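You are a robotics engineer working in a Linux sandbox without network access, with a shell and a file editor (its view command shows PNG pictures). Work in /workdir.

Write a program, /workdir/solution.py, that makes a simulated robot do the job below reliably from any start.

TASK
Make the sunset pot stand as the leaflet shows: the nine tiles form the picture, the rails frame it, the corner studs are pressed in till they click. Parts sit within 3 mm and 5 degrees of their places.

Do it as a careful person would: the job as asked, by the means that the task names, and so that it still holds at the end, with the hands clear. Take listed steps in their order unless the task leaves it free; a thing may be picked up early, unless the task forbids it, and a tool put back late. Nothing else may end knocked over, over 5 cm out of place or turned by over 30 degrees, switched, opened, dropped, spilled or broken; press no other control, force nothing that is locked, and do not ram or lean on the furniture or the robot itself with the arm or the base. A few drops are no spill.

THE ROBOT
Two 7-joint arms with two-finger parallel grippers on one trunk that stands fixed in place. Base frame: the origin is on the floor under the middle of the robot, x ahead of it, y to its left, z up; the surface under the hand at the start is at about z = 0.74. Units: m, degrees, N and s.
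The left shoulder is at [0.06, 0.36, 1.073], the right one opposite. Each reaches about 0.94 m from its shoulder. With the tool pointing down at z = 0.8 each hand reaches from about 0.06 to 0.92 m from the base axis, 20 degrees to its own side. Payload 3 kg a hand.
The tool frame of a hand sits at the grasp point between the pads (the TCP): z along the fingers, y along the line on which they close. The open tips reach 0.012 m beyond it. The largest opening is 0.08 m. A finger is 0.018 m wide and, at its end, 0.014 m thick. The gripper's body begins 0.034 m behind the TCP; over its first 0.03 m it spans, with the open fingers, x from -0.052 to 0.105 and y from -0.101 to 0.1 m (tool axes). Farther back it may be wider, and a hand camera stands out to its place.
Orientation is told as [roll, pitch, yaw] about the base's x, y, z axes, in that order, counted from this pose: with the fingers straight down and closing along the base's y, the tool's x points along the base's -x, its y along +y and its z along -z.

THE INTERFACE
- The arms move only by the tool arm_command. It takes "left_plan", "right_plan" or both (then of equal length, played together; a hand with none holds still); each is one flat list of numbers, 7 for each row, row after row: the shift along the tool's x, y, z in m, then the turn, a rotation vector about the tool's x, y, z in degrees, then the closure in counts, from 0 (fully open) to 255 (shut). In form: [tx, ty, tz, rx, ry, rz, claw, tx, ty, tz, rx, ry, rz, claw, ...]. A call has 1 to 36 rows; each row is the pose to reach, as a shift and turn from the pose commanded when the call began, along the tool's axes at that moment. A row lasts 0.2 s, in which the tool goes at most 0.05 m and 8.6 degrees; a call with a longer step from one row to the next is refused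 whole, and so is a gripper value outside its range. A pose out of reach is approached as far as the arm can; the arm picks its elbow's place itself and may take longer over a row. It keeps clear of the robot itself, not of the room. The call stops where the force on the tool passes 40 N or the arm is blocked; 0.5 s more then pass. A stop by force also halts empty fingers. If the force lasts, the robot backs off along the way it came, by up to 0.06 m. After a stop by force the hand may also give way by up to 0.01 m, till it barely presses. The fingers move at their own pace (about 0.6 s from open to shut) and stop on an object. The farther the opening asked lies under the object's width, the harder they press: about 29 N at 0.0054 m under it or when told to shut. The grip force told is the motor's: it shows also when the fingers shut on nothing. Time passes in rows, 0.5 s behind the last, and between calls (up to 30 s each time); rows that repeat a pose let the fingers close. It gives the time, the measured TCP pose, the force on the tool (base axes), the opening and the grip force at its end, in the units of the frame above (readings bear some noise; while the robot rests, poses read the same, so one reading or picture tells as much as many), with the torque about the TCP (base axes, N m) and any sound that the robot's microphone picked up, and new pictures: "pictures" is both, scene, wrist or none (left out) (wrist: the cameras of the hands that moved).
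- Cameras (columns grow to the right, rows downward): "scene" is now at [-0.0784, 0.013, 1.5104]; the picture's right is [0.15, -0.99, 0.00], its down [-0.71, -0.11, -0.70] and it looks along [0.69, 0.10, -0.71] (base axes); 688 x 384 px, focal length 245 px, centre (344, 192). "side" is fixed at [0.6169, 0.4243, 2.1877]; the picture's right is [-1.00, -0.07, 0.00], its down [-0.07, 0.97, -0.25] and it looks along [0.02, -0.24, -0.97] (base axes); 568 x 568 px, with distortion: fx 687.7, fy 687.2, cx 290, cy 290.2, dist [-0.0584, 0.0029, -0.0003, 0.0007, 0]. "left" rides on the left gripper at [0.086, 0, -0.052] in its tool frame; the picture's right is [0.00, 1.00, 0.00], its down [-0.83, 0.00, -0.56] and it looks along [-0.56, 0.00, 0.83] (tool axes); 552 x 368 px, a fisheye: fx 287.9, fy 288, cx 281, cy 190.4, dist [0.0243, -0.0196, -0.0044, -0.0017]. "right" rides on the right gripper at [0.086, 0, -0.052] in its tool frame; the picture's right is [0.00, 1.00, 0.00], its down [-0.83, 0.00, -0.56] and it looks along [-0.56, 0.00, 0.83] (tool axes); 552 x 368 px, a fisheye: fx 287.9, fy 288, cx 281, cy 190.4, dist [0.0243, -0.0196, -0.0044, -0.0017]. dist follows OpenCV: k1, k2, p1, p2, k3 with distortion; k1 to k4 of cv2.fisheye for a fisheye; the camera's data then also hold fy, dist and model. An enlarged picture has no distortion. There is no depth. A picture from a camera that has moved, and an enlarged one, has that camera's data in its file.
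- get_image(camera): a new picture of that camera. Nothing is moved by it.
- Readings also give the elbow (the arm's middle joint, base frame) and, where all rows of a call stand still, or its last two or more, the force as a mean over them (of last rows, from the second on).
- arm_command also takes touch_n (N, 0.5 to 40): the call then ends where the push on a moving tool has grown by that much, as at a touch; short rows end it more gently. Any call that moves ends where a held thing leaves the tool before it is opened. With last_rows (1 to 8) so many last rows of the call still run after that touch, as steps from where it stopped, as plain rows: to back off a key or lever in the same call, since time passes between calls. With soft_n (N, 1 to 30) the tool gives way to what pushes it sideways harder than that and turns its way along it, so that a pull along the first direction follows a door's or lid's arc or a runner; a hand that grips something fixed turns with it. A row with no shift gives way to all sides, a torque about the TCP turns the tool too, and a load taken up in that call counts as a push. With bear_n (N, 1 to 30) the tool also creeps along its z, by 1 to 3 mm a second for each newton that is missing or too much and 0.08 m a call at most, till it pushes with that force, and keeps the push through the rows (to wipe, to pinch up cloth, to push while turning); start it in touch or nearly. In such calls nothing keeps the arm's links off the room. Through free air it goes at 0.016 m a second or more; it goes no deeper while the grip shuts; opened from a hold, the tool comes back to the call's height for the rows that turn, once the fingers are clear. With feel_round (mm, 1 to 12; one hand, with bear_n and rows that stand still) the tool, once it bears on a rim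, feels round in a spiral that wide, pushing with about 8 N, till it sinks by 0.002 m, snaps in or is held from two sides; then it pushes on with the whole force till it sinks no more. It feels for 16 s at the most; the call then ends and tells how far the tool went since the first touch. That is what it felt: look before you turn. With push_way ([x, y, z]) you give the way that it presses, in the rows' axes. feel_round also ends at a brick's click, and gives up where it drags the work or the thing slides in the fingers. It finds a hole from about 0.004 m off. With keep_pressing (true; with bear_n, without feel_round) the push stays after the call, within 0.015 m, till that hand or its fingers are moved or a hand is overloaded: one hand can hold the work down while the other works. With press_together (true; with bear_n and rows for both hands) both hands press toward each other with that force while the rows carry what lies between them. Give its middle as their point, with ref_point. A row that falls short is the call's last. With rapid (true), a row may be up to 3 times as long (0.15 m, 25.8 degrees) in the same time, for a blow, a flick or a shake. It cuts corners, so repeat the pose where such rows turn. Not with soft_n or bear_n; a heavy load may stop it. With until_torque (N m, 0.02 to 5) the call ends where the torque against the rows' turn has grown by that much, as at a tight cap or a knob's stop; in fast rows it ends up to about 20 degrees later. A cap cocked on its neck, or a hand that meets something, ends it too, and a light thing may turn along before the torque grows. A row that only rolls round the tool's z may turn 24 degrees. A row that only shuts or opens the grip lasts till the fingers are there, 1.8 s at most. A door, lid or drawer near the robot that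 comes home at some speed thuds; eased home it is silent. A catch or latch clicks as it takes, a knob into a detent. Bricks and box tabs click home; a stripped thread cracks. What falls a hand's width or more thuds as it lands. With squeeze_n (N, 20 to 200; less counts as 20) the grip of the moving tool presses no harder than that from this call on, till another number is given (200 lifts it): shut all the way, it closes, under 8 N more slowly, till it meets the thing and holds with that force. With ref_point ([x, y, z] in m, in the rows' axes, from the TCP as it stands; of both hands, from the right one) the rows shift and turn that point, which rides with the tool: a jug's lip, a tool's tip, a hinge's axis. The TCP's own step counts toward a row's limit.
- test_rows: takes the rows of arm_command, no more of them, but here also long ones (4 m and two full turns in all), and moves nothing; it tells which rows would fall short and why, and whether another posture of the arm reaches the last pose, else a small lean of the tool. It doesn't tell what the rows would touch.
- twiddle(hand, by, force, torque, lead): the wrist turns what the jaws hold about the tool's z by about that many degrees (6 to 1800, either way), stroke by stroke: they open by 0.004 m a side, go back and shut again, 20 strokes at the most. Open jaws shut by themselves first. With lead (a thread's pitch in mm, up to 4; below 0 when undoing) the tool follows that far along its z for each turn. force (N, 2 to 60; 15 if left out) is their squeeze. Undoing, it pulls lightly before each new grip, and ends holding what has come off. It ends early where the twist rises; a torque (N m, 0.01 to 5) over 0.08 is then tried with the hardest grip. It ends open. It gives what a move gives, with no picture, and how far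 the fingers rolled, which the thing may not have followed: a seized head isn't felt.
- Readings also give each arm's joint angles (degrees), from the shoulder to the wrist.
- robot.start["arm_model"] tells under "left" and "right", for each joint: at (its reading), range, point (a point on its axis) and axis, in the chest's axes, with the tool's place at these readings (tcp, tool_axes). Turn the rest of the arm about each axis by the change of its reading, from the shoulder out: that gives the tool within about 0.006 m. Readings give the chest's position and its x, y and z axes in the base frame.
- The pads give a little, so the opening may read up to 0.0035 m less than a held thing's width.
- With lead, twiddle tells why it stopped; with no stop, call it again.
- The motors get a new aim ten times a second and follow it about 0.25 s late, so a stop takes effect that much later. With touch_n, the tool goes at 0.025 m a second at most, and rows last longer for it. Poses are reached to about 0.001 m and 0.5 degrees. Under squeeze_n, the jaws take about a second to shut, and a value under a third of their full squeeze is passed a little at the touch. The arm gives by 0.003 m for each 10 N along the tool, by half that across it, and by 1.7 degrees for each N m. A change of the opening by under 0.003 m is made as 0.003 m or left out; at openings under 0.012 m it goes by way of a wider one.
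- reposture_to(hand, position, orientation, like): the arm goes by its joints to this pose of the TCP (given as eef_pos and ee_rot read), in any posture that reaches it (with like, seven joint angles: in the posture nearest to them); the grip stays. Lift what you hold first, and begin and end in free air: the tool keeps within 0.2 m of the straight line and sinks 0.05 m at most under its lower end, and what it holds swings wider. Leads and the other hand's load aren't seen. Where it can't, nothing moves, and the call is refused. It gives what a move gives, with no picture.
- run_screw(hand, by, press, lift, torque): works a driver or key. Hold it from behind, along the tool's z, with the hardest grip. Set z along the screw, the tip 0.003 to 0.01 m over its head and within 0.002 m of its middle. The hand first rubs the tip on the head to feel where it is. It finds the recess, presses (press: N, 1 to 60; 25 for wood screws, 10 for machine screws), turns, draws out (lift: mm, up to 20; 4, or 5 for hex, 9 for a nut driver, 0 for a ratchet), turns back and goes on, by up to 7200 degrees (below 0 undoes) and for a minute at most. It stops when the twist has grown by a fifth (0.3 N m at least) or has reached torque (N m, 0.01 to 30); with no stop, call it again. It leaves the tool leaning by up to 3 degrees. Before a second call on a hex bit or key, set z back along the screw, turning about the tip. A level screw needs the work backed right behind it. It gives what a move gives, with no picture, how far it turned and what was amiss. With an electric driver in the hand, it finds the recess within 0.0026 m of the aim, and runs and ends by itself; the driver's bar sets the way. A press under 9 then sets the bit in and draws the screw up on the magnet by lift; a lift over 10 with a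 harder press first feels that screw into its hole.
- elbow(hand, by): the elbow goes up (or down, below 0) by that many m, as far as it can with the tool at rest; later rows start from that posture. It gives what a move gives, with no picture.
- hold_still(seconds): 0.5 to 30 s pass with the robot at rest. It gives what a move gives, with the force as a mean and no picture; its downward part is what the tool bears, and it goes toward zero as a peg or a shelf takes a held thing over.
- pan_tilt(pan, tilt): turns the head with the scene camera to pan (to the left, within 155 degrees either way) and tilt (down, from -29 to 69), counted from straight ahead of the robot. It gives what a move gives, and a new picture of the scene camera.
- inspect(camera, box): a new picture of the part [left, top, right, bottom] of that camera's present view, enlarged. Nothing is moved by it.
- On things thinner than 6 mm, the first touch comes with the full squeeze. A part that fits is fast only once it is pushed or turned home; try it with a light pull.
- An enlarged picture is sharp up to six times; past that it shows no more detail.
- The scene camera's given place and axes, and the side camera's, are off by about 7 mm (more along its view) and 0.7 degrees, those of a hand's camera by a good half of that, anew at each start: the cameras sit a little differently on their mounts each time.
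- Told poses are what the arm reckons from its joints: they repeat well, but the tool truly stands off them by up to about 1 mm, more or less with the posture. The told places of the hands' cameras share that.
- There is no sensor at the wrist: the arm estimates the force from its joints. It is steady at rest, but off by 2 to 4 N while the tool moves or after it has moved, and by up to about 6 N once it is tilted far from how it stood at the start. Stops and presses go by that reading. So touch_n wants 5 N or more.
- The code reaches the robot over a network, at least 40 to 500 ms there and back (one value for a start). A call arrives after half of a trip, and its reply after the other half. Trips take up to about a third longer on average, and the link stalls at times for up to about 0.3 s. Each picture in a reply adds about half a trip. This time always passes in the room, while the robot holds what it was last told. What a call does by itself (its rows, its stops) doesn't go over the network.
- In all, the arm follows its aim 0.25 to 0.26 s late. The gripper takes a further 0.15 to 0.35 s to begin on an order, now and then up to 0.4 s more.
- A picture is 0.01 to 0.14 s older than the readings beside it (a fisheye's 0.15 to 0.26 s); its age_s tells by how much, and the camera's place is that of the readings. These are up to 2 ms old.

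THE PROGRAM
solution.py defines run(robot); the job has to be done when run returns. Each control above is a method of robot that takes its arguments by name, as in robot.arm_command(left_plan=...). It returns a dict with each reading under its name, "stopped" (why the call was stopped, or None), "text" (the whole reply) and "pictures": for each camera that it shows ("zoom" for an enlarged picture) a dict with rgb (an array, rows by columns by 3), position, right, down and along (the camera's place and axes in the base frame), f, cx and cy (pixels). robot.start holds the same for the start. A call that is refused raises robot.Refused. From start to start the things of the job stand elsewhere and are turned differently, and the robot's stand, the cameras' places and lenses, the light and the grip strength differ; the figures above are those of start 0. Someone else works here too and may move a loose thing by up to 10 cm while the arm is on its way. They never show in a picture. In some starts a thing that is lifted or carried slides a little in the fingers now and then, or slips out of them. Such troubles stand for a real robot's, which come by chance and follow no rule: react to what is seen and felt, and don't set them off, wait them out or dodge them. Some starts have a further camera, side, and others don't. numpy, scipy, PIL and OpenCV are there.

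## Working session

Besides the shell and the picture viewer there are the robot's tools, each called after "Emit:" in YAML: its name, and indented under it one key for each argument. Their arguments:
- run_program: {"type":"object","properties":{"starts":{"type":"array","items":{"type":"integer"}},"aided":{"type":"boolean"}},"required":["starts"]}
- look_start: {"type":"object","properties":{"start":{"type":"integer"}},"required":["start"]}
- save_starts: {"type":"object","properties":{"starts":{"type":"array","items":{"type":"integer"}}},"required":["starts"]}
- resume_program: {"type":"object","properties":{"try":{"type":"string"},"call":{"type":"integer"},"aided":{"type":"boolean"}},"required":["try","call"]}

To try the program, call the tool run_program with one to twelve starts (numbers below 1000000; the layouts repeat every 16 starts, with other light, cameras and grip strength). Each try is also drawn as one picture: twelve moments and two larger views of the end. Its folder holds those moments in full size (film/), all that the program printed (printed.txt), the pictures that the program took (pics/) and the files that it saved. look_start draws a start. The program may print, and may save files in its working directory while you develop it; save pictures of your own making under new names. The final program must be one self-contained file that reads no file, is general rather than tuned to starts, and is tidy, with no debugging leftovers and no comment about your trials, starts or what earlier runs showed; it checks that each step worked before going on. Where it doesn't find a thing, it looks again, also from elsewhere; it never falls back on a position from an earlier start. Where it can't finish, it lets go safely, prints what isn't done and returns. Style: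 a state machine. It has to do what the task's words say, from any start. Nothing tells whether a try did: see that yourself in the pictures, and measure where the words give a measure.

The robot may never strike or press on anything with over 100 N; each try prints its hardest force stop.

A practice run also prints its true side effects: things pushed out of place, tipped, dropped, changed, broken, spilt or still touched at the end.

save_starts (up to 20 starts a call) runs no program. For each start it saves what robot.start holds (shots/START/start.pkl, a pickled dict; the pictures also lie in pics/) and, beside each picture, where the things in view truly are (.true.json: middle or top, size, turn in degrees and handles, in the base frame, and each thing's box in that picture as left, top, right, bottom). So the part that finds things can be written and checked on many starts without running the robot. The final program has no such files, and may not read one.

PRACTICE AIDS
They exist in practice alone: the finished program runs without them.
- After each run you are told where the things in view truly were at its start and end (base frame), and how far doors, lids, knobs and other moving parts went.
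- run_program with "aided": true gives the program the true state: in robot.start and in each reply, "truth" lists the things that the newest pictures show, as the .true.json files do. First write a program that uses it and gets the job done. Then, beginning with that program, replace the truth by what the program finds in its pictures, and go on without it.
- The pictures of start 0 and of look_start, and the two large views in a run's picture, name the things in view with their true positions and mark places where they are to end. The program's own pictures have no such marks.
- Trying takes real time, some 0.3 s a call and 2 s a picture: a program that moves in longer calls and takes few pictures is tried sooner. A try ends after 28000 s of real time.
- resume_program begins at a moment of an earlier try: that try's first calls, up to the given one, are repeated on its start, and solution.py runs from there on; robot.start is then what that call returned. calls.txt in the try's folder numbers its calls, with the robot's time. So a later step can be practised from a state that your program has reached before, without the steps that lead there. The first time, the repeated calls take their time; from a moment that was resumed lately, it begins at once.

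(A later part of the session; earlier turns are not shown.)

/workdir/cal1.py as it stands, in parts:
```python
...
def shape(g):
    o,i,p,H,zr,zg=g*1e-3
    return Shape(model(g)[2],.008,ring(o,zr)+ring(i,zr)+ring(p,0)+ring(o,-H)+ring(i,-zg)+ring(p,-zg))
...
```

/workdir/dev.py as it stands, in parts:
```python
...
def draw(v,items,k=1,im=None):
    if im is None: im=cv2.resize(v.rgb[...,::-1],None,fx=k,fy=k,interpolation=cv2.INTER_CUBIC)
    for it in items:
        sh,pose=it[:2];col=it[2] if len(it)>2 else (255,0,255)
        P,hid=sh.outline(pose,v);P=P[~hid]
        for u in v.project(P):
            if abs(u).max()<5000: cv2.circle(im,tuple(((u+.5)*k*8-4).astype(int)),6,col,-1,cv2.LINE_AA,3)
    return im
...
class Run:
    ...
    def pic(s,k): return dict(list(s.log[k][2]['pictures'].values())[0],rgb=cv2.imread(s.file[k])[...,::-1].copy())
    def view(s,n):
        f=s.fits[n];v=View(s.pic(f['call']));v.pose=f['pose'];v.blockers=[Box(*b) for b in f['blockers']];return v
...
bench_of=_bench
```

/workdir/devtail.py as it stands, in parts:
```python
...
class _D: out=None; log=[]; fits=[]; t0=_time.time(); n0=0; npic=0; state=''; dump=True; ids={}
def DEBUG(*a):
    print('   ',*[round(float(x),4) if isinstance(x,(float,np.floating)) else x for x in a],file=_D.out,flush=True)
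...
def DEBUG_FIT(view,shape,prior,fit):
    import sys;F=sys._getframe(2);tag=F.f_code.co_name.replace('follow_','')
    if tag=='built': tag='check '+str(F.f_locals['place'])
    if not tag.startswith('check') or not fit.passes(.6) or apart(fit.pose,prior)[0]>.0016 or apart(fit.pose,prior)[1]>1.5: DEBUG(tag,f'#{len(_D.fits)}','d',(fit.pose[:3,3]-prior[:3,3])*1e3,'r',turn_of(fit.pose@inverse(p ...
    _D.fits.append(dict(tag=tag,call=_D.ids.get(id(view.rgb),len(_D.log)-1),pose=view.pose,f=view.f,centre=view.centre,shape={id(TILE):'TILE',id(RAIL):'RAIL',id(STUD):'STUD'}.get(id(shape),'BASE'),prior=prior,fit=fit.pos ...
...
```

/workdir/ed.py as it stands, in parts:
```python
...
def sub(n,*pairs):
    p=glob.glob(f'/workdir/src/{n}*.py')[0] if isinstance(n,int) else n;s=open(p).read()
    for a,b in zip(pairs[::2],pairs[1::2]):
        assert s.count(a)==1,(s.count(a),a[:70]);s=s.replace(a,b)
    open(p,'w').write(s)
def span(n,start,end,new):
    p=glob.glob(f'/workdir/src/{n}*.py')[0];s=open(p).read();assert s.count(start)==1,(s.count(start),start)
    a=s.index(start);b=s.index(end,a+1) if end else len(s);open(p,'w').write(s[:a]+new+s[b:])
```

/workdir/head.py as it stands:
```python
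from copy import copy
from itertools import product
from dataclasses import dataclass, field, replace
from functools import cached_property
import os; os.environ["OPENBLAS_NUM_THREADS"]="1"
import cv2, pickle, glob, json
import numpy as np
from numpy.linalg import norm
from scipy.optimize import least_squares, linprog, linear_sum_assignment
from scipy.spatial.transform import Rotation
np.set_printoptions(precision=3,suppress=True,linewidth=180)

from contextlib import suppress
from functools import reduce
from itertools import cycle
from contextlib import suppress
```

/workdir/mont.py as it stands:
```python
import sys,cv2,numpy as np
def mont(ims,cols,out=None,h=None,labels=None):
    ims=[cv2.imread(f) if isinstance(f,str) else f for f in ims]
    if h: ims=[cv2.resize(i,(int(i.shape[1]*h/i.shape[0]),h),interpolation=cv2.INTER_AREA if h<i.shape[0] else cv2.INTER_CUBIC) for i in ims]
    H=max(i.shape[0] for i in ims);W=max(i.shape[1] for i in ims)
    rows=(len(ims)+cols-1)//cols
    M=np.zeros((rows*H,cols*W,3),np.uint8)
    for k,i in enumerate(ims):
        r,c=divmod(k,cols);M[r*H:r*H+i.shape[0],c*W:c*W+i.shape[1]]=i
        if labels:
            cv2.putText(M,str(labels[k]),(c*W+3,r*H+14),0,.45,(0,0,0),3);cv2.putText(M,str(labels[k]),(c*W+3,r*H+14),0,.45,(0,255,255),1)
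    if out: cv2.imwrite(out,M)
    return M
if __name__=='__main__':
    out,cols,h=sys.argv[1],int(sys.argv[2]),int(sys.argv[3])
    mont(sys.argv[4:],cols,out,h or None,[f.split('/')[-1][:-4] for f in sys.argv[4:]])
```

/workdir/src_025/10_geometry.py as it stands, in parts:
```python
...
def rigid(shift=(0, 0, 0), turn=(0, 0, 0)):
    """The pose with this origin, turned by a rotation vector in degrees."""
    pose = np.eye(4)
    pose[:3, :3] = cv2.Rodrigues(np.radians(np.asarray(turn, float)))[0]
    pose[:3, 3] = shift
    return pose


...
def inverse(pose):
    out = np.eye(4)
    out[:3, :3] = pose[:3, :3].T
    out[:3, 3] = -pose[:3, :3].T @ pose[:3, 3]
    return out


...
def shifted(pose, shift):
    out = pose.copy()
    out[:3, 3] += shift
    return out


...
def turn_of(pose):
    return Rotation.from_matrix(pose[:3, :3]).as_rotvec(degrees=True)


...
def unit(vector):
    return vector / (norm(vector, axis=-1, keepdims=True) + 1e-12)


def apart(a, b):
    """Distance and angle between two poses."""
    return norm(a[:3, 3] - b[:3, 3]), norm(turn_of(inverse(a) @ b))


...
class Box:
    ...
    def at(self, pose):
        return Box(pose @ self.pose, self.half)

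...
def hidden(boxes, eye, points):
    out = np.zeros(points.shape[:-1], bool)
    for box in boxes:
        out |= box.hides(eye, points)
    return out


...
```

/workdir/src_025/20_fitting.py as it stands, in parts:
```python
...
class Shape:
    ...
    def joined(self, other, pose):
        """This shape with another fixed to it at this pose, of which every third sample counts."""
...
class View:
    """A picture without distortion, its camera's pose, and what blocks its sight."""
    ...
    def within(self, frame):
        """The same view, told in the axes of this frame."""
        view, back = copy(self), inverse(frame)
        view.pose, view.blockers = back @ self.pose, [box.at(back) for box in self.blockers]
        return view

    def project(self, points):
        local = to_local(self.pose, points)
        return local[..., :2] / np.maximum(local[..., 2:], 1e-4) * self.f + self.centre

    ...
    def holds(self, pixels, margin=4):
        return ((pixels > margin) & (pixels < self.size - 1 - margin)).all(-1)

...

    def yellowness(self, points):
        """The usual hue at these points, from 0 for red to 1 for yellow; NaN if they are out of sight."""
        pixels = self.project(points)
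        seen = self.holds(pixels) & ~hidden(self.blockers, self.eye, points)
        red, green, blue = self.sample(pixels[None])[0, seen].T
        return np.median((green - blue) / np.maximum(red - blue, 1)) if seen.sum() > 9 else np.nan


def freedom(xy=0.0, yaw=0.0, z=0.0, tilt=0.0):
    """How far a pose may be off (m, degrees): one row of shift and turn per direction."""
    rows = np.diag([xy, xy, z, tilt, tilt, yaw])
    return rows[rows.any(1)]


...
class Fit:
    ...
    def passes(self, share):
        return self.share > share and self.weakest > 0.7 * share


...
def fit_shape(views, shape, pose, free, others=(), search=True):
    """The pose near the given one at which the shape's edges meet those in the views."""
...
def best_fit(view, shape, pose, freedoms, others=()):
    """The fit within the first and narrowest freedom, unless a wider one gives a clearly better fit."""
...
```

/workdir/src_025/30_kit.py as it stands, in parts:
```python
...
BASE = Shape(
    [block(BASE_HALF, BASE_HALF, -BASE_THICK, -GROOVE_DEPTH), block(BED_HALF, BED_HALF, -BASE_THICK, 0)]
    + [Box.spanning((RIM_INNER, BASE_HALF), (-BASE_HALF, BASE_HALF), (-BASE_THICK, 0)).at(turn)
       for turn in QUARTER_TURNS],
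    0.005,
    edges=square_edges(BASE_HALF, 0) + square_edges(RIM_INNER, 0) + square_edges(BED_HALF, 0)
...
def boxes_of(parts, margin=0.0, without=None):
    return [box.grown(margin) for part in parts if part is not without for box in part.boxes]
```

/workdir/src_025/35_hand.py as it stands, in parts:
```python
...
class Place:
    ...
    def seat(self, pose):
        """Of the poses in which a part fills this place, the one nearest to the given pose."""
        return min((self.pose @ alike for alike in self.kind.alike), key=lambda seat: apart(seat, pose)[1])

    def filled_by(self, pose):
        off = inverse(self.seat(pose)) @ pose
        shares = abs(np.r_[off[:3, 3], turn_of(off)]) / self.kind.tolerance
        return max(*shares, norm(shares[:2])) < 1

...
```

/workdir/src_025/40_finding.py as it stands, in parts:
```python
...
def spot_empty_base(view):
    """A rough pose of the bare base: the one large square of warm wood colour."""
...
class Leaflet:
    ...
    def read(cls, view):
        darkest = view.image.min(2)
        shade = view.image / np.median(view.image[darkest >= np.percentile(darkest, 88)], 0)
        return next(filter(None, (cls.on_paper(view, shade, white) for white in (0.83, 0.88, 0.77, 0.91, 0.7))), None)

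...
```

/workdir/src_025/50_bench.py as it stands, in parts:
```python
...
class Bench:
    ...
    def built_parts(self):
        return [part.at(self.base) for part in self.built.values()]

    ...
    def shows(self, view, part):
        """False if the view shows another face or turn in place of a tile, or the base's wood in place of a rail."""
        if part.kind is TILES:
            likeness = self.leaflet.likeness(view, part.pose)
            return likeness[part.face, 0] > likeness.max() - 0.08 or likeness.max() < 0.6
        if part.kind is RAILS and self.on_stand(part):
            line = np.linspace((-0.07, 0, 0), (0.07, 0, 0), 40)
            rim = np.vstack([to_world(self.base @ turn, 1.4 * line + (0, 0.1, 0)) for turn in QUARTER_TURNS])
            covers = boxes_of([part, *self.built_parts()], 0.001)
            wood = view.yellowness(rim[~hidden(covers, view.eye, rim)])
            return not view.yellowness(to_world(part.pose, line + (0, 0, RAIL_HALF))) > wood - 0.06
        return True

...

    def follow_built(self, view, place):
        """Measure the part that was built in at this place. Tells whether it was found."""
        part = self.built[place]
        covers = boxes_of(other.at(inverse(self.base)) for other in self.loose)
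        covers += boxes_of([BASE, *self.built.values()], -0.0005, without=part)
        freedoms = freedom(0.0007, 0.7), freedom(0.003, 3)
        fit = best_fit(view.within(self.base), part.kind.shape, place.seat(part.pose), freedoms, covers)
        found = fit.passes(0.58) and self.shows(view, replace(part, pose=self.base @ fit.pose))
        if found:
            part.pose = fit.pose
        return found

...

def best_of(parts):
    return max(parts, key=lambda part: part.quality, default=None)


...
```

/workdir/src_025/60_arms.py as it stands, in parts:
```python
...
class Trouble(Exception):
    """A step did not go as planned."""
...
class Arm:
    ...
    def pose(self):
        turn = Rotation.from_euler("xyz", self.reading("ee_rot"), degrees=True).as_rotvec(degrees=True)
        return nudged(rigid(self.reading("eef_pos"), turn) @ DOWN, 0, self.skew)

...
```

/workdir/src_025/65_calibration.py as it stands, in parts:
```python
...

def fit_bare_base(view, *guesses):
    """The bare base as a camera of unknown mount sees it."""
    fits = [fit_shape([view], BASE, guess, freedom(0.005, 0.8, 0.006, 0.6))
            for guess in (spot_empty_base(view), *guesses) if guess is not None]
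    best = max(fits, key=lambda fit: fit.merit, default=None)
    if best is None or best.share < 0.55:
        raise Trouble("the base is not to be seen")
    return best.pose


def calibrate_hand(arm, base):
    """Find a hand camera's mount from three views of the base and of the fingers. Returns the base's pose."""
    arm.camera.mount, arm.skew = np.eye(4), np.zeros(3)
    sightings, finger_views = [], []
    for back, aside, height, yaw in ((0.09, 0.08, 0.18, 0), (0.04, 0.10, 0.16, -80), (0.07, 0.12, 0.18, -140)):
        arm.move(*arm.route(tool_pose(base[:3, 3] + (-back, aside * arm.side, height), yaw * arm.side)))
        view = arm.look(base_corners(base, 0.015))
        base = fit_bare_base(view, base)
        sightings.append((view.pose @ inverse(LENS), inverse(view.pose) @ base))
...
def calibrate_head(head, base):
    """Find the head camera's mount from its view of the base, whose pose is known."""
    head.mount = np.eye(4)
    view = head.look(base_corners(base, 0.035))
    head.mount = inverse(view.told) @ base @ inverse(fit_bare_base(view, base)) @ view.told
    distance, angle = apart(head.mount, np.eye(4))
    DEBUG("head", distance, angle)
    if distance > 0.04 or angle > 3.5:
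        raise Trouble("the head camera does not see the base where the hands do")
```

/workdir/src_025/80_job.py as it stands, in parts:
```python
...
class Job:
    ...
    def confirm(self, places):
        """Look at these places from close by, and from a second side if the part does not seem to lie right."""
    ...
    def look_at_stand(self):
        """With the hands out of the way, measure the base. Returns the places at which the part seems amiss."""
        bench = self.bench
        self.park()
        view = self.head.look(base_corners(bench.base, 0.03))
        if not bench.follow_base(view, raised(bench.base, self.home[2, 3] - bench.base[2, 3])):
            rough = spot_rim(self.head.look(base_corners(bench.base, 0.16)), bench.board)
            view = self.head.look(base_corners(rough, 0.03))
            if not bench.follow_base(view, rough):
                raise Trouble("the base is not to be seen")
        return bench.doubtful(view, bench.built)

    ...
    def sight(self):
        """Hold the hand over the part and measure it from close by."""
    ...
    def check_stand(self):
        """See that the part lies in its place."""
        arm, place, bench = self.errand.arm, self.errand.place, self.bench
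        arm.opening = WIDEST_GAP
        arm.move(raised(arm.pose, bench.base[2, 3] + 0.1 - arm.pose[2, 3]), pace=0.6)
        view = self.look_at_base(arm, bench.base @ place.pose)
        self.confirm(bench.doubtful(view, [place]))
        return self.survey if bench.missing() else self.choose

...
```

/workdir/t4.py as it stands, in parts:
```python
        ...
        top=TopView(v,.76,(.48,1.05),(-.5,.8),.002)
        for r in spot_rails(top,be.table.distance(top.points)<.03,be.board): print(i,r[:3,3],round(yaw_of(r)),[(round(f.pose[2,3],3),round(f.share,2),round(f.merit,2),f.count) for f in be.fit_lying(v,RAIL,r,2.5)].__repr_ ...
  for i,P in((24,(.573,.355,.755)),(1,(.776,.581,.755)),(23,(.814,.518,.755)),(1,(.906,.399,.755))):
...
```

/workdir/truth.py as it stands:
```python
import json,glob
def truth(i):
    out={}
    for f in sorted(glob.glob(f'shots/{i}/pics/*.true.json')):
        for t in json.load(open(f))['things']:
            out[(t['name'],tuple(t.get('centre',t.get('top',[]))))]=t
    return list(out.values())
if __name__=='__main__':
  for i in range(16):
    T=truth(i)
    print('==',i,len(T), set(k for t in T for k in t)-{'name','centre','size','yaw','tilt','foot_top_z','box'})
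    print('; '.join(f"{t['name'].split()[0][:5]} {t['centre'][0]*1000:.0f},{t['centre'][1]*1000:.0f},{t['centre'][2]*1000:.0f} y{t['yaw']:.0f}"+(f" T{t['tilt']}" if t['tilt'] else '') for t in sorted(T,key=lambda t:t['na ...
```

```bash
cd /workdir && cat src/40_finding.py
```

```text
# --------------------------------------------------------------------------
# Finding the things in pictures
# --------------------------------------------------------------------------

class TopView:
    """A view redrawn as seen from straight above, for things at the height z."""

    def __init__(self, view, z, x_range, y_range, cell):
        x, y = np.meshgrid(np.arange(*x_range, cell), np.arange(*y_range, cell), indexing="ij")
        self.cell, self.points = cell, np.dstack([x, y, np.full_like(x, z)])
        pixels = view.project(self.points)
        self.seen = view.holds(pixels, 1) & ~hidden(view.blockers, view.eye, self.points)
        blur = 0.3 * cell * view.f / norm(self.points.mean((0, 1)) - view.eye)
        self.colour = view.sample(pixels, cv2.GaussianBlur(view.image, (0, 0), max(blur, 0.3))) + 1

    def inside(self, pose, half):
        return (abs(to_local(pose, self.points)[..., :2]) < half).all(-1)

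    @cached_property
    def saturation(self):
        return np.ptp(self.colour, axis=2) / self.colour.max(2)

    def tint(self, board):
        """Brightness, redness and blueness, all as logarithms against the board's own colour."""
        own = self.colour[self.inside(board, BOARD_HALF) & self.seen]
        pale = own[(own[:, 2] > 0.65 * own[:, 0]) & (own[:, 2] < own[:, 0])]
        red, green, blue = np.log(self.colour / (np.median(pale, 0) if len(pale) > 50 else (225, 210, 180))).T
        return green.T, (red - green).T, (blue - green).T

    def stamp(self, half_length, half_width, yaw=0.0, size=None):
        """A filter that averages over a turned rectangle."""
        reach = int((size or np.hypot(half_length, half_width)) / self.cell) + 1
        x, y = np.mgrid[-reach:reach + 1, -reach:reach + 1] * self.cell
        local = abs(to_local(level(0, 0, 0, yaw), np.dstack([x, y, 0 * x])))
        kernel = ((local[..., 0] < half_length) & (local[..., 1] < half_width)).astype(np.float32)
        return kernel / kernel.sum()


def colour_cast(rgb):
    """The tint of a camera's picture of a room, in which most things are grey."""
    colours = cv2.blur(np.float32(rgb), (5, 5)).reshape(-1, 3) + 1
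    colours = colours[np.argsort(colours.max(1))][len(colours) // 10:-len(colours) // 10]
    return np.median(colours / colours.mean(1, keepdims=True), 0)


def peaks(score, least, radius, most):
    score, found = score.astype(np.float32), []
    while len(found) < most and score.max() > least:
        row, column = np.unravel_index(score.argmax(), score.shape)
        found.append((row, column))
        score = cv2.circle(np.ascontiguousarray(score), (int(column), int(row)), int(radius), least, -1)
    return found


def outlines(mask):
    found = cv2.findContours(mask.astype(np.uint8), cv2.RETR_EXTERNAL, cv2.CHAIN_APPROX_NONE)[0]
    return sorted(found, key=cv2.contourArea, reverse=True)


def opened(mask, size):
    kernel = cv2.getStructuringElement(cv2.MORPH_ELLIPSE, (size, size))
    return cv2.morphologyEx(mask.astype(np.uint8), cv2.MORPH_OPEN, kernel)


def four_corners(outline):
    """Top left, top right, bottom right and bottom left corner of a four-sided outline."""
    points = outline[:, 0].astype(float)
    rough = [points[np.argmax(points @ way)] for way in ((-1, -1), (1, -1), (1, 1), (-1, 1))]
    sides = []
    for a, b in zip(rough, rough[1:] + rough[:1]):
        outward = unit(b - a)[::-1] * (1, -1)
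        near = points[norm(points - (a + b) / 2, axis=1) < 0.33 * norm(b - a)].astype(np.float32)
        dx, dy, x, y = cv2.fitLine(near, cv2.DIST_HUBER, 0, 0.01, 0.01).ravel()
        x, y = (x, y) + 0.5 * outward
        sides.append(np.cross((x, y, 1), (x + dx, y + dy, 1)))
    corners = np.array([np.cross(sides[k - 1], sides[k]) for k in range(4)])
    return corners[:, :2] / corners[:, 2:]


def spot_empty_base(view):
    """A rough pose of the bare base: the one large square of warm wood colour."""
    z = TABLE_Z + BOARD_THICK + BASE_HEIGHT
    top = TopView(view, z, (0.5, 1.0), (-0.6, 0.7), 0.002)
    red, green, blue = np.moveaxis(top.colour, -1, 0)
    wood = top.seen & (blue < 0.62 * red) & (green < 0.88 * red) & (green > 0.55 * red) & (blue < green)
    wood = cv2.morphologyEx(wood.astype(np.uint8), cv2.MORPH_CLOSE, np.ones((3, 3)))
    for outline in outlines(opened(wood, 41)):
        (column, row), size, angle = cv2.minAreaRect(outline)
        if all(abs(side * top.cell - 2 * BASE_HALF) < 0.04 for side in size):
            return level(*top.points[round(row), round(column)], wrap(-angle, 90))
    return None


def spot_board(view, base):
    """A rough pose of the board: the large oblong of wood that the base stands on."""
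    x, y, z = base[:3, 3] - (0, 0, BASE_HEIGHT)
    top = TopView(view, z, (x - 0.35, x + 0.25), (y - 0.7, y + 0.7), 0.004)
    red, green, blue = np.moveaxis(top.colour, -1, 0)
    wood = np.float32(top.seen & (blue < 0.92 * red) & (green < red))
    inner, outer = (cv2.filter2D(wood, -1, top.stamp(*BOARD_HALF + margin)) for margin in (0, 0.03))
    return level(*top.points[peaks(inner - 0.6 * outer, -1, 1, 1)[0]])


def spot_rim(view, board):
    """A rough pose of the base, whatever lies on it: a square frame of warm wood colour."""
    x, y, z = board[:3, 3] + (0, 0, BASE_HEIGHT - 0.003)
    top = TopView(view, z, (x - 0.28, x + 0.28), (y - 0.4, y + 0.4), 0.002)
    light, red, blue = top.tint(board)
    wood = np.float32(top.seen & (blue < -0.15) & (red > 0.08))
    dark = np.float32(top.seen & (light < -0.25) & (red > 0))
    yaws, scores = np.arange(-44, 45, 2), []
    for yaw in yaws:
        inner, outer, beyond = (np.float32(top.stamp(half, half, yaw, 0.17) > 0) for half in (0.094, 0.104, 0.114))
        scores.append(cv2.filter2D(wood + dark, -1, 2 * outer - inner - beyond, borderType=cv2.BORDER_CONSTANT))
    which, *at = np.unravel_index(np.argmax(scores), np.shape(scores))
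    return along_sight(view, level(*top.points[tuple(at)], yaws[which]), board[2, 3] + BASE_HEIGHT)


def spot_table(view, board):
    """The table top round the board: the grey-green area, as a box."""
    top = TopView(view, TABLE_Z, (0.4, 1.1), (-0.8, 1.0), 0.004)
    light, red, blue = top.tint(board)
    green = (red < -0.1) & (red > -0.35) & (blue > 0.06) & (blue < 0.35) & (light > -0.8)
    area = outlines(opened(top.seen & green | top.inside(board, BOARD_HALF + 0.015), 5))[0][:, 0]
    rim = to_local(board, top.points[area[:, 1], area[:, 0]])
    low, high = np.percentile(rim, (2, 98), axis=0)
    return Box.spanning((low[0], 0.5), (low[1], high[1]), (-BOARD_THICK - 0.04, -BOARD_THICK)).at(board)


class Leaflet:
    """Where the leaflet stands, and the nine tile faces in its view from above."""
    FACE = 24

    def __init__(self, wall, picture):
        self.wall = wall
        n = self.FACE
        self.faces = [picture[r * n:(r + 1) * n, c * n:(c + 1) * n] for r in range(3) for c in range(3)]

    @classmethod
    def read(cls, view):
        darkest = view.image.min(2)
        shade = view.image / np.median(view.image[darkest >= np.percentile(darkest, 88)], 0)
        return next(filter(None, (cls.on_paper(view, shade, white) for white in (0.83, 0.88, 0.77, 0.91, 0.7))), None)

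    @classmethod
    def on_paper(cls, view, shade, white):
        """The leaflet, if all that is lighter than this shade holds a four-sided sheet with drawings."""
        darkest, lightest = shade.min(2), shade.max(2)
        sheets = outlines(opened((darkest > white) & (darkest > 0.87 * lightest), 3))
        if not sheets or not 0.2 < cv2.contourArea(cv2.convexHull(sheets[0])) / darkest.size < 0.75:
            return None
        sheet = cv2.fillConvexPoly(np.zeros(darkest.shape, np.uint8), cv2.convexHull(sheets[0]), 1)
        corners = four_corners(outlines(sheet)[0])
        drawings = [outline for outline in outlines(opened((sheet > 0) & (darkest < 0.6), 3))
                    if 0.02 < cv2.contourArea(outline) / sheet.sum() < 0.2]
        four_sided = abs(cv2.contourArea(np.float32(corners)) / sheet.sum() - 1) < 0.05
        if len(drawings) < 5 or not four_sided or not view.holds(corners[2:], -20).all():
            return None
        last = min(drawings, key=lambda outline: norm(outline[:, 0].mean(0) - corners[2]))
        size = 6 * cls.FACE
        frame = size * (0.5 + np.array([(-1, -1), (1, -1), (1, 1), (-1, 1)]) * BASE_HALF / BED_HALF / 2) - 0.5
        warp = cv2.getPerspectiveTransform(np.float32(four_corners(last)), np.float32(frame))
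        picture = cv2.warpPerspective(view.image, warp, (size, size))
        picture = cv2.resize(picture, None, fx=0.5, fy=0.5, interpolation=cv2.INTER_AREA)
        if np.mean(picture.min(2) < 0.6 * picture.max(2)) < 0.5:
            return None
        right, left = view.on_level(corners[2:], TABLE_Z)
        foot = level(*(left + right) / 2, np.degrees(np.arctan2(*(left - right)[1::-1])) - 90)
        half = norm(left - right) / 2
        wall = Box.spanning((0, 0.1), (-half, half), (-0.01, 0.3)).at(foot @ rigid(turn=(0, LEAFLET_LEAN, 0)))
        return cls(wall, picture)

    def likeness(self, view, pose):
        """How well the tile at this pose matches each face (rows) at each quarter turn (columns)."""
        ticks = (0.5 - (np.arange(2 * self.FACE) + 0.5) / (2 * self.FACE)) * TILE_PITCH
        x, y = np.meshgrid(ticks, ticks, indexing="ij")
        points = to_world(pose, np.dstack([x, y, np.full_like(x, TILE_THICK / 2)]))
        pixels = view.project(points)
        seen = view.holds(pixels, 0) & ~hidden(view.blockers, view.eye, points)
        seen = seen[::2, ::2][2:-2, 2:-2]
        if seen.mean() < 0.6:
            return np.zeros((9, 4))
        face = traits(cv2.resize(view.sample(pixels), None, fx=0.5, fy=0.5, interpolation=cv2.INTER_AREA), seen)
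        return np.array([[face @ traits(np.rot90(drawn, k), seen) for k in range(4)] for drawn in self.faces])


def traits(face, seen):
    """A unit vector of a face's colours, of their layout and of its fine detail, whatever the light."""
    face = np.ascontiguousarray(face[2:-2, 2:-2])
    smooth = cv2.GaussianBlur(face, (0, 0), 0.7)
    detail = (smooth - cv2.GaussianBlur(face, (0, 0), 2.5))[seen]
    smooth = smooth[seen]
    kinds = smooth - smooth.mean(), smooth - smooth.mean(0), detail
    return unit(np.concatenate([unit(kind.ravel()) for kind in kinds]))


def spot_tiles(top, free, faces):
    """Rough poses of tiles: places where a disc looks like the middle of one of the faces."""
    if not faces:
        return []
    radius = int(0.021 / top.cell)
    rows, columns = np.nonzero(np.hypot(*np.mgrid[-radius:radius + 1, -radius:radius + 1]) <= radius)
    offsets = (np.c_[rows, columns, 0 * rows] - (radius, radius, 0))[(rows + columns) % 2 == 0]
    yaws = np.arange(0, 360, 10)
    patterns = []
    for face, yaw in product(faces, yaws):
        at = np.float32((0.5 - to_local(level(0, 0, 0, yaw), offsets * top.cell) / TILE_PITCH) * len(face) - 0.5)
        patterns.append(cv2.remap(face, at[None, :, 1], at[None, :, 0], cv2.INTER_LINEAR)[0])

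    def describe(discs):
        whole, layout = discs - discs.mean((1, 2), keepdims=True), discs - discs.mean(1, keepdims=True)
        return unit(np.hstack([unit(kind.reshape(len(discs), -1)) for kind in (whole, layout)]))

    vivid = cv2.blur(np.float32(top.saturation > 0.3), (2 * radius, 2 * radius)) > 0.2
    usable = cv2.erode(np.uint8(top.seen), np.ones((2 * radius + 3,) * 2), borderValue=0) > 0
    rows, columns = np.nonzero(vivid & usable & free)
    score, best = np.zeros(top.seen.shape), np.zeros(top.seen.shape, int)
    patterns = describe(np.array(patterns)).T
    for start in range(0, len(rows), 2000):
        r, c = rows[start:start + 2000], columns[start:start + 2000]
        match = describe(top.colour[r[:, None] + offsets[:, 0], c[:, None] + offsets[:, 1]]) @ patterns
        score[r, c], best[r, c] = match.max(1), match.argmax(1)
    return [level(*top.points[at] - (0, 0, TILE_THICK / 2), yaws[best[at] % len(yaws)])
            for at in peaks(score, 0.7, 0.04 / top.cell, 12)]


def centred_on_paint(top, pose):
    """The pose moved to the middle of the strongly coloured patch that it lies in."""
    painted = top.points[top.seen & ((top.saturation > 0.36) | (top.colour.max(2) < 70))]
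    for _ in range(5):
        patch = painted[norm(painted - pose[:3, 3], axis=1) < 0.04]
        if len(patch):
            pose = shifted(pose, (patch.mean(0) - pose[:3, 3]) * (1, 1, 0))
    return pose


def brownness(top, board):
    """1 where the view is as dark a brown as the rails, else 0."""
    light, red, blue = top.tint(board)
    return np.float32(top.seen & (light < -0.5) & (red > 0.08) & (light + red < -0.3) & (blue > -0.19))


def spot_rail(top, brown):
    """A rough pose of a rail: the best bar of brown, if there is one."""
    if brown.sum() * top.cell ** 2 < 0.0012:
        return None
    yaws = np.arange(0, 180, 4)
    cover = np.array([cv2.filter2D(brown, -1, top.stamp(RAIL_HALF_LENGTH + 0.004, RAIL_HALF + 0.002, yaw),
                                   borderType=cv2.BORDER_CONSTANT) for yaw in yaws])
    which, *at = np.unravel_index(cover.argmax(), cover.shape)
    return level(*top.points[tuple(at)], yaws[which]) if cover.max() > 0.45 else None


def whiteness(top, board):
    """From 0 to 1: as colourless as a stud, and lighter than the table."""
    light, red, blue = top.tint(board)
    return (np.clip((blue - 0.04) / 0.04, 0, 1) * np.clip((0.3 - blue) / 0.05, 0, 1) * (red < 0.05)
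            * np.clip((light + 0.32 + 6 * np.minimum(red + 0.085, 0.04)) / 0.1, 0, 1) * top.seen)


def spot_studs(top, free, board):
    """Rough poses of studs: small white spots."""
    white = np.float32(whiteness(top, board) * free)
    inner, outer = (cv2.filter2D(white, -1, top.stamp(half, half)) for half in (0.012, 0.035))
    return [level(*top.points[at]) for at in peaks((inner - outer) * free, 0.25, 0.026 / top.cell, 12)]
```

```bash
cd /workdir && cat > a.py <<'E'
from dev import *
r=Run('026*')
s=r.states[32];home=s['home']
ks=[k for k,l in enumerate(r.log[:33]) if l[0]=='inspect' and l[1]['camera']=='scene'];print(ks)
v=View(r.pic(ks[1]),cast=s['cast'])
print(s['mounts'][0][:3,3]*1e3,turn_of(s['mounts'][0]))
ims=[]
for g in (spot_empty_base(v),home):
  for fr in (freedom(0.005, 0.8, 0.006, 0.6),freedom(0.008, 0.8, 0.012, 0.8)):
    f=fit_shape([v],BASE,g,fr)
    print((g[:3,3]-home[:3,3])*1e3,'->',(f.pose[:3,3]-home[:3,3])*1e3,turn_of(f.pose),f.share,f.weakest,f.merit)
    ims.append(draw(v,[(BASE,f.pose)],k=1))
    f=fit_shape([v],BASE,f.pose,fr)
    print('   again',(f.pose[:3,3]-home[:3,3])*1e3,turn_of(f.pose),f.share,f.weakest,f.merit)
cv2.imwrite('v/m.png',np.vstack([np.hstack(ims[:2]),np.hstack(ims[2:])]))
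E
python3 a.py
```

```text
[6, 27, 28, 29, 30, 31]
[ -8.763  10.53  -12.7  ] [-0.687  0.136  0.154]
[34.055 -3.39   0.407] -> [25.878 -4.158  9.965] [ 0.024 -0.687  0.135] 0.8092399403874814 0.7492537313432835 0.5630854752564306
   again [12.345 -3.188 23.49 ] [ 0.039 -1.272  0.162] 0.9731743666169895 0.9523809523809523 0.7219779635328472
[34.055 -3.39   0.407] -> [27.784 -4.133 10.471] [ 0.091 -2.167  0.219] 0.8301043219076006 0.7074626865671642 0.5981396893497373
   again [12.312 -3.189 23.518] [ 0.04  -1.272  0.164] 0.9731743666169895 0.9523809523809523 0.7220039172694864
[0. 0. 0.] -> [-7.165 -3.264 23.137] [0.091 0.471 0.149] 0.6616989567809239 0.49702380952380953 0.42476943482946045
   again [ 9.701 -3.193 23.695] [0.082 0.163 0.175] 0.8748137108792846 0.8065476190476191 0.6377833221946051
[0. 0. 0.] -> [12.179 -3.189 23.629] [ 0.043 -1.263  0.168] 0.9687034277198212 0.9523809523809523 0.7194244810525777
   again [12.22  -3.189 23.595] [ 0.042 -1.266  0.167] 0.970193740685544 0.9523809523809523 0.7203440683520498
```

View /workdir/v/m.png

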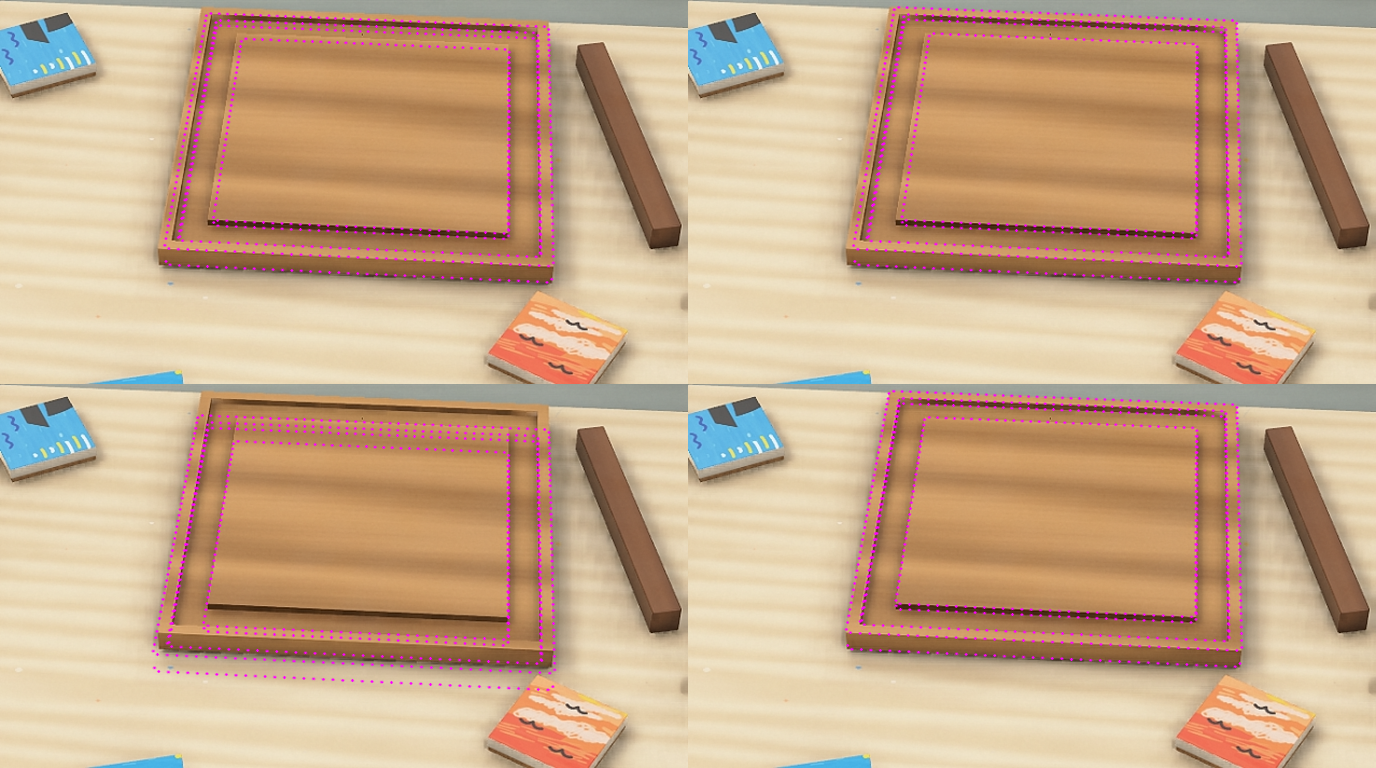

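```bash
cd /workdir && cat ed.py
cat > a.py <<'E'
from dev import *
import time
r=Run('026*')
s=r.states[32];home=s['home']
def old(view,*guesses):
    fits = [fit_shape([view], BASE, guess, freedom(0.005, 0.8, 0.006, 0.6)) for guess in (spot_empty_base(view), *guesses) if guess is not None]
    return max(fits, key=lambda fit: fit.merit)
def new(view,*guesses):
    fits=[]
    for pose in (spot_empty_base(view), *guesses):
        if pose is None: continue
        free=np.vstack([freedom(0.005, 0.8, 0.006, 0.6), np.r_[0.012*unit(pose[:3,3]-view.eye),0,0,0]])
        for _ in range(3):
            fits.append(fit_shape([view], BASE, pose, free));pose=fits[-1].pose
    return max(fits, key=lambda fit: fit.merit)
rng=np.random.default_rng(1)
ks=[k for k,l in enumerate(r.log[:28]) if l[0]=='inspect'];print([(k,r.log[k][1]['camera']) for k in ks])
for k,sc in ((27,1),(ks[1],.6),(ks[5],.6)):
    v=View(r.pic(k),cast=s['cast'] if sc==1 else 1.0)
    ref=new(v,home);print(k,ref.share,ref.merit)
    true=home@inverse(ref.pose)@v.pose
    for name,F in(('old',old),('new',new)):
        rng=np.random.default_rng(1);E=[];t=time.process_time()
        for i in range(30):
            v.pose=true@rigid(rng.normal(size=3)*(.007,.007,.014)*sc,rng.normal(size=3)*.7*sc)
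            f=F(v,home);d,a=apart(inverse(v.pose)@f.pose,inverse(true)@home);E.append((d*1e3,a,f.share))
        E=np.array(E);print(name,'bad',(E[:,0]>2).sum(),'max',E[:,0].max(),E[:,1].max(),'min share',E[:,2].min(),(time.process_time()-t)/30)
E
python3 a.py
```

```text
import glob
def sub(n,*pairs):
    p=glob.glob(f'/workdir/src/{n}*.py')[0] if isinstance(n,int) else n;s=open(p).read()
    for a,b in zip(pairs[::2],pairs[1::2]):
        assert s.count(a)==1,(s.count(a),a[:70]);s=s.replace(a,b)
    open(p,'w').write(s)
def span(n,start,end,new):
    p=glob.glob(f'/workdir/src/{n}*.py')[0];s=open(p).read();assert s.count(start)==1,(s.count(start),start)
    a=s.index(start);b=s.index(end,a+1) if end else len(s);open(p,'w').write(s[:a]+new+s[b:])
[(6, 'scene'), (8, 'left'), (9, 'left'), (11, 'left'), (12, 'left'), (14, 'left'), (18, 'right'), (19, 'right'), (21, 'right'), (22, 'right'), (24, 'right'), (27, 'scene')]
27 0.970193740685544 0.7203972383156618
old bad 5 max 35.75335814346807 1.3047282335583805 min share 0.6199701937406855 0.14329023156666668
new bad 0 max 0.09971721648144974 0.014534641104042302 min share 0.970193740685544 0.3934018492333334
8 0.9955223880597015 0.7693123648860561
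old bad 0 max 0.012360064158420718 0.010229011918390655 min share 0.9955223880597015 0.14498819696666665
new bad 0 max 0.0102830288310859 0.009498330064654436 min share 0.9955223880597015 0.4352223145333333
14 0.9605488850771869 0.7141066216456338
old bad 0 max 0.008828935562109065 0.014368622831893251 min share 0.9588336192109777 0.14837376763333338
new bad 0 max 0.009836770409824825 0.01694782439796205 min share 0.9605488850771869 0.4752392652
```

```bash
cd /workdir && cat > e.py <<'E'
from ed import *
span(65,'def fit_bare_base','def calibrate_hand','''def fit_bare_base(view, *guesses):
    """The bare base as a camera of unknown mount sees it. Each search starts where the last one ended."""
    fits = []
    for pose in (guess for guess in (spot_empty_base(view), *guesses) if guess is not None):
        in_depth = np.r_[0.012 * unit(pose[:3, 3] - view.eye), 0, 0, 0]
        for _ in range(3):
            fits.append(fit_shape([view], BASE, pose, np.vstack([freedom(0.005, 0.8, 0.006, 0.6), in_depth])))
            pose = fits[-1].pose
    best = max(fits, key=lambda fit: fit.merit, default=None)
    DEBUG("bare", [round(fit.share, 2) for fit in fits])
    if best is None or best.share < 0.55:
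        raise Trouble("the base is not to be seen")
    return best.pose


''')
sub(65,'''    if distance > 0.04 or angle > 3.5:''','''    if distance > 0.06 or angle > 4:''')
sub(20,'''    def yellowness(self, points):
        """The usual hue at these points, from 0 for red to 1 for yellow; NaN if they are out of sight."""
        pixels = self.project(points)
        seen = self.holds(pixels) & ~hidden(self.blockers, self.eye, points)
''','''    def yellowness(self, points, covers=()):
        """The usual hue at these points, from 0 for red to 1 for yellow; NaN if they are out of sight."""
        pixels = self.project(points)
        seen = self.holds(pixels) & ~hidden([*self.blockers, *covers], self.eye, points)
''')
sub(50,'''            covers = boxes_of([part, *self.built_parts()], 0.001)
            wood = view.yellowness(rim[~hidden(covers, view.eye, rim)])
''','''            wood = view.yellowness(rim, boxes_of([part, *self.built_parts()], 0.001))
''')
span(50,'    def follow_built','\n\ndef best_of','''    def spot_built(self, view, place):
        """The pose, on the base, at which the view shows the part built in at this place; None if it does not."""
        part = self.built[place]
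        covers = boxes_of(other.at(inverse(self.base)) for other in self.loose)
        covers += boxes_of([BASE, *self.built.values()], -0.0005, without=part)
        freedoms = freedom(0.0007, 0.7), freedom(0.003, 3)
        fit = best_fit(view.within(self.base), part.kind.shape, place.seat(part.pose), freedoms, covers)
        return fit.pose if fit.passes(0.58) and self.shows(view, replace(part, pose=self.base @ fit.pose)) else None

    def follow_built(self, view, place):
        """Measure a built part anew from close by. Tells whether it was found."""
        pose = self.spot_built(view, place)
        if pose is not None:
            self.built[place].pose = pose
        return pose is not None

    def doubtful(self, view):
        """The places at which the view does not show the built part lying as it should."""
        poses = {place: self.spot_built(view, place) for place in self.built}
        return [place for place, pose in poses.items() if pose is None or not place.filled_by(pose)]
''')
sub(80,'return bench.doubtful(view, bench.built)','return bench.doubtful(view)',
'''        self.confirm(bench.doubtful(view, [place]))
''','''        if not bench.follow_built(view, place) or not place.filled_by(bench.built[place].pose):
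            self.confirm([place])
''')
E
python3 e.py; sed -i "s/    if tag=='built': tag=/    if tag=='spot_built': tag=/" devtail.py; sed -i 's/for k,sc in ((27,1),(ks\[1\],.6),(ks\[5\],.6))/for k,sc in ((27,1.7),(6,1.5))/; s/if sc==1 else/if sc>=1 else/' a.py; python3 a.py; sed -n 1,60p src/70_planning.py
```

```text
[(6, 'scene'), (8, 'left'), (9, 'left'), (11, 'left'), (12, 'left'), (14, 'left'), (18, 'right'), (19, 'right'), (21, 'right'), (22, 'right'), (24, 'right'), (27, 'scene')]
27 0.970193740685544 0.7203972383156618
old bad 13 max 105.16943904710021 2.3960780832266186 min share 0.47242921013412814 0.13180451096666665
new bad 2 max 115.62053040032227 3.1708348205098216 min share 0.5901639344262295 0.3677479412333334
6 0.977645305514158 0.7302467117055518
old bad 12 max 80.1585362832641 2.9867221193188582 min share 0.5022354694485842 0.13711204463333335
new bad 1 max 115.46221974385487 0.1628459338135158 min share 0.5797317436661699 0.3655762815666667


# --------------------------------------------------------------------------
# Choosing how to take a part and where to set it down
# --------------------------------------------------------------------------

@dataclass(eq=False)
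class Grasp:
    tool: np.ndarray   # in the part's frame
    depth: float       # of the fingertips under the part's top
    cost: float
    square: bool       # upright and central enough to fit the part into the stand


def pitched_tool(pitch, tip_z):
    """The tool over the origin, pitched about the line on which the fingers close, with its tips at this height."""
    tool = rigid(turn=(0, pitch, 0)) @ DOWN
    pad = fingers(0)[0].at(tool).corners()
    return shifted(tool, (-pad[:, 0].mean(), 0, tip_z - pad[:, 2].min()))


def make_grasps(kind, yaws, pitches, offsets, depths, square=lambda pitch, offset: False):
    length, _, top = kind.half
    grasps = []
    for pitch, offset, depth in product({*pitches, *np.negative(pitches)}, {*offsets, *np.negative(offsets)}, depths):
        tool = shifted(pitched_tool(pitch, top - depth), (offset, 0, 0))
        cost = (pitch / 25) ** 2 + 3 * (offset / length) ** 2 + (1 + abs(pitch) / 10) * (1 - depth / max(depths))
        if separation(body_boxes(tool), kind.shape.boxes) > 0.004:
            grasps += [Grasp(level(0, 0, 0, yaw) @ tool, depth, cost, square(abs(pitch), abs(offset))) for yaw in yaws]
    return sorted(grasps, key=lambda grasp: grasp.cost)


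GRASPS = {
    TILES: make_grasps(TILES, (0, 90, 180, 270), (0, 12, 24, 36, 48), (0, 0.009, 0.018), (0.0045, 0.0065, 0.0085),
                       lambda pitch, offset: pitch <= 12 and offset <= 0.009),
    RAILS: make_grasps(RAILS, (0, 180), (0, 12, 24, 36, 46), (0, 0.01, 0.02, 0.04, 0.065), (0.004, 0.008, 0.013),
                       lambda pitch, offset: pitch == 0 and offset <= 0.02),
    STUDS: make_grasps(STUDS, (0, 90, 180, 270), (0, 12, 24, 36, 48, 72, 96, 112), (0, 0.005), (0.0075, 0.013),
                       lambda pitch, offset: pitch <= 12 and offset == 0)
    + make_grasps(STUDS, (0, 90, 180, 270), (133,), (0,), (0.0268,))
    + make_grasps(STUDS, (0, 90, 180, 270), (157,), (0,), (0.0251,))}

# How far over its place a part may be let go, where the fingers have no room beside it.
MOST_DROP = {TILES: 0.0056, RAILS: 0.003, STUDS: 0.0}
TIP_ROOM = 0.0007


@dataclass
class Errand:
    """One move of a part: to a place in the stand or, with no place, to a free spot."""
    arm: Arm
    part: Part
    grasp: Grasp
    opening: float
    cost: float
    goal: np.ndarray = None
    place: Place = None
    manner: str = "carry"   # or "swing" between the jaws, or "drag" or "press" with the fingertips on its top
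    stroke: tuple = None    # a swing's last tool pose and opening, or the poses between which a carried rail rakes
```

```bash
cd /workdir && cat > a2.py <<'E'
exec(open('a.py').read().split("rng=np.random")[0])
for k,sc in ((27,1.7),(6,1.5)):
    v=View(r.pic(k),cast=s['cast']);ref=new(v,home);true=home@inverse(ref.pose)@v.pose;rng=np.random.default_rng(1)
    for i in range(30):
        e=rng.normal(size=3)*(.007,.007,.014)*sc,rng.normal(size=3)*.7*sc
        v.pose=true@rigid(*e);f=new(v,home);d,a=apart(inverse(v.pose)@f.pose,inverse(true)@home)
        if d>.002: print(k,e[0]*1e3,e[1],spot_empty_base(v) is None,d,a,f.share)
E
python3 a2.py
```

```text
27 [ 25.202 -13.233  -8.987] [2.431 0.77  0.789] False 0.006503502704127657 3.1708348205098216 0.7183308494783904
27 [ 18.135 -18.144 -58.696] [ 0.734  3.032 -1.191] False 0.11562053040032226 0.18355917927859913 0.5901639344262295
6 [ 16.001 -16.009 -51.791] [ 0.648  2.675 -1.051] False 0.11546221974385487 0.1628459338135158 0.5797317436661699
```

```bash
cd /workdir && for d in runs/0{16,20,23,24}*; do echo -n "$(basename $d): "; grep "  base #" $d/out.txt | awk '{print $(NF-6)"/"$(NF-4)}' | sort | head -3 | tr '\n' ' '; echo; done
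```

```text
016_start34: 0.73/0.74 0.76/0.76 0.77/0.77 
016_start36: 0.74/0.69 0.75/0.71 0.76/0.64 
016_start38: 0.71/0.68 0.71/0.68 0.73/0.71 
016_start40: 0.72/0.72 0.73/0.71 0.75/0.75 
016_start42: 0.77/0.75 0.78/0.77 0.80/0.77 
016_start44: 0.66/0.66 0.71/0.70 0.75/0.68 
016_start45: 0.66/0.63 0.77/0.77 0.78/0.70 
016_start46: 0.67/0.59 0.72/0.72 0.77/0.73 
016_start47: 0.67/0.58 0.72/0.62 0.72/0.72 
016_start51: 
020_start111: 0.63/0.54 0.63/0.62 0.64/0.60 
020_start130: 0.64/0.62 0.66/0.60 0.68/0.62 
020_start138: 0.70/0.68 0.72/0.70 0.73/0.69 
020_start143: 0.87/0.82 0.87/0.84 0.91/0.81 
020_start150: 0.64/0.63 0.66/0.62 0.67/0.51 
020_start51: 0.59/0.51 0.64/0.53 0.67/0.51 
023_start160: 0.69/0.61 0.69/0.62 0.70/0.68 
023_start161: 0.75/0.74 0.77/0.75 0.79/0.74 
023_start163: 0.61/0.61 0.65/0.64 0.73/0.60 
023_start165: 0.75/0.71 0.75/0.73 0.77/0.76 
023_start167: 0.66/0.37 0.67/0.68 0.72/0.71 
023_start169: 0.69/0.61 0.69/0.63 0.69/0.67 
024_start161: 0.78/0.77 0.79/0.71 0.81/0.81 
```

```bash
cd /workdir && cat > a.py <<'E'
from dev import *
r=Run('026*')
ks=sorted(r.states);rng=np.random.default_rng(0);_D.out=open('/dev/null','w')
E=[]
for n,f in enumerate(r.fits):
    if f['tag']!='base' or n%2 or n>148: continue
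    k=max(k for k in ks if k<=f['call']+3);b=bench_of(r.states[k]);v=r.view(n)
    for p,q in b.built.items(): q.pose=p.seat(q.pose)
    stand = reduce(lambda shape, part: shape.joined(part.kind.shape, part.pose), b.built.values(), BASE)
    fr=(freedom(0.0015, 0.6, .0006), freedom(0.005, 2, .0006))
    g=best_fit(v,stand,f['fit'],fr);row=[]
    for i in range(6):
        off=np.zeros(3);off[i%2]=rng.choice([-1,1])*rng.uniform(.018,.06)
        h=best_fit(v,stand,shifted(f['fit'],off),fr)
        if apart(h.pose,f['fit'])[0]>.003: row.append((round(h.share,2),round(h.weakest,2)))
    print(n,len(b.built),f"was {f['share']:.2f} nominal {g.share:.2f}/{g.weakest:.2f} false",max(row,key=lambda t:min(t[0],t[1]/.7)) if row else None)
E
python3 a.py | sed 's/np.float64//g'
```

```text
Traceback (most recent call last):
  File "/workdir/a.py", line 3, in <module>
    ks=sorted(r.states);rng=np.random.default_rng(0);_D.out=open('/dev/null','w')
                                                     ^^
NameError: name '_D' is not defined
```

```bash
cd /workdir && sed -i 's/^from dev import \*/from dev import *\nfrom dev import _D/' a.py; python3 a.py | sed 's/np.float64//g'
```

```text
12 0 was 0.90 nominal 0.90/0.89 false ((0.61), (0.32))
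24 1 was 0.95 nominal 0.87/0.82 false ((0.64), (0.32))
26 2 was 0.97 nominal 0.94/0.91 false ((0.45), (0.22))
30 2 was 0.89 nominal 0.87/0.80 false ((0.35), (0.25))
32 3 was 0.93 nominal 0.89/0.86 false ((0.39), (0.28))
44 4 was 0.63 nominal 0.60/0.60 false ((0.43), (0.33))
54 4 was 0.87 nominal 0.95/0.95 false ((0.48), (0.23))
56 5 was 0.81 nominal 0.91/0.90 false ((0.45), (0.3))
68 6 was 0.79 nominal 0.82/0.78 false ((0.42), (0.24))
70 7 was 0.82 nominal 0.86/0.85 false ((0.57), (0.32))
78 7 was 0.61 nominal 0.76/0.66 false ((0.54), (0.4))
80 8 was 0.74 nominal 0.76/0.76 false ((0.41), (0.33))
94 9 was 0.69 nominal 0.65/0.58 false ((0.54), (0.29))
96 10 was 0.80 nominal 0.76/0.70 false ((0.61), (0.52))
100 10 was 0.66 nominal 0.66/0.58 false ((0.58), (0.39))
102 11 was 0.80 nominal 0.81/0.81 false ((0.49), (0.36))
130 14 was 0.65 nominal 0.72/0.68 false ((0.44), (0.3))
132 15 was 0.68 nominal 0.64/0.62 false ((0.41), (0.37))
136 15 was 0.63 nominal 0.71/0.65 false ((0.43), (0.42))
138 16 was 0.57 nominal 0.60/0.58 false ((0.51), (0.31))
146 16 was 0.71 nominal 0.75/0.74 false ((0.48), (0.4))
148 17 was 0.68 nominal 0.79/0.79 false ((0.51), (0.26))
```

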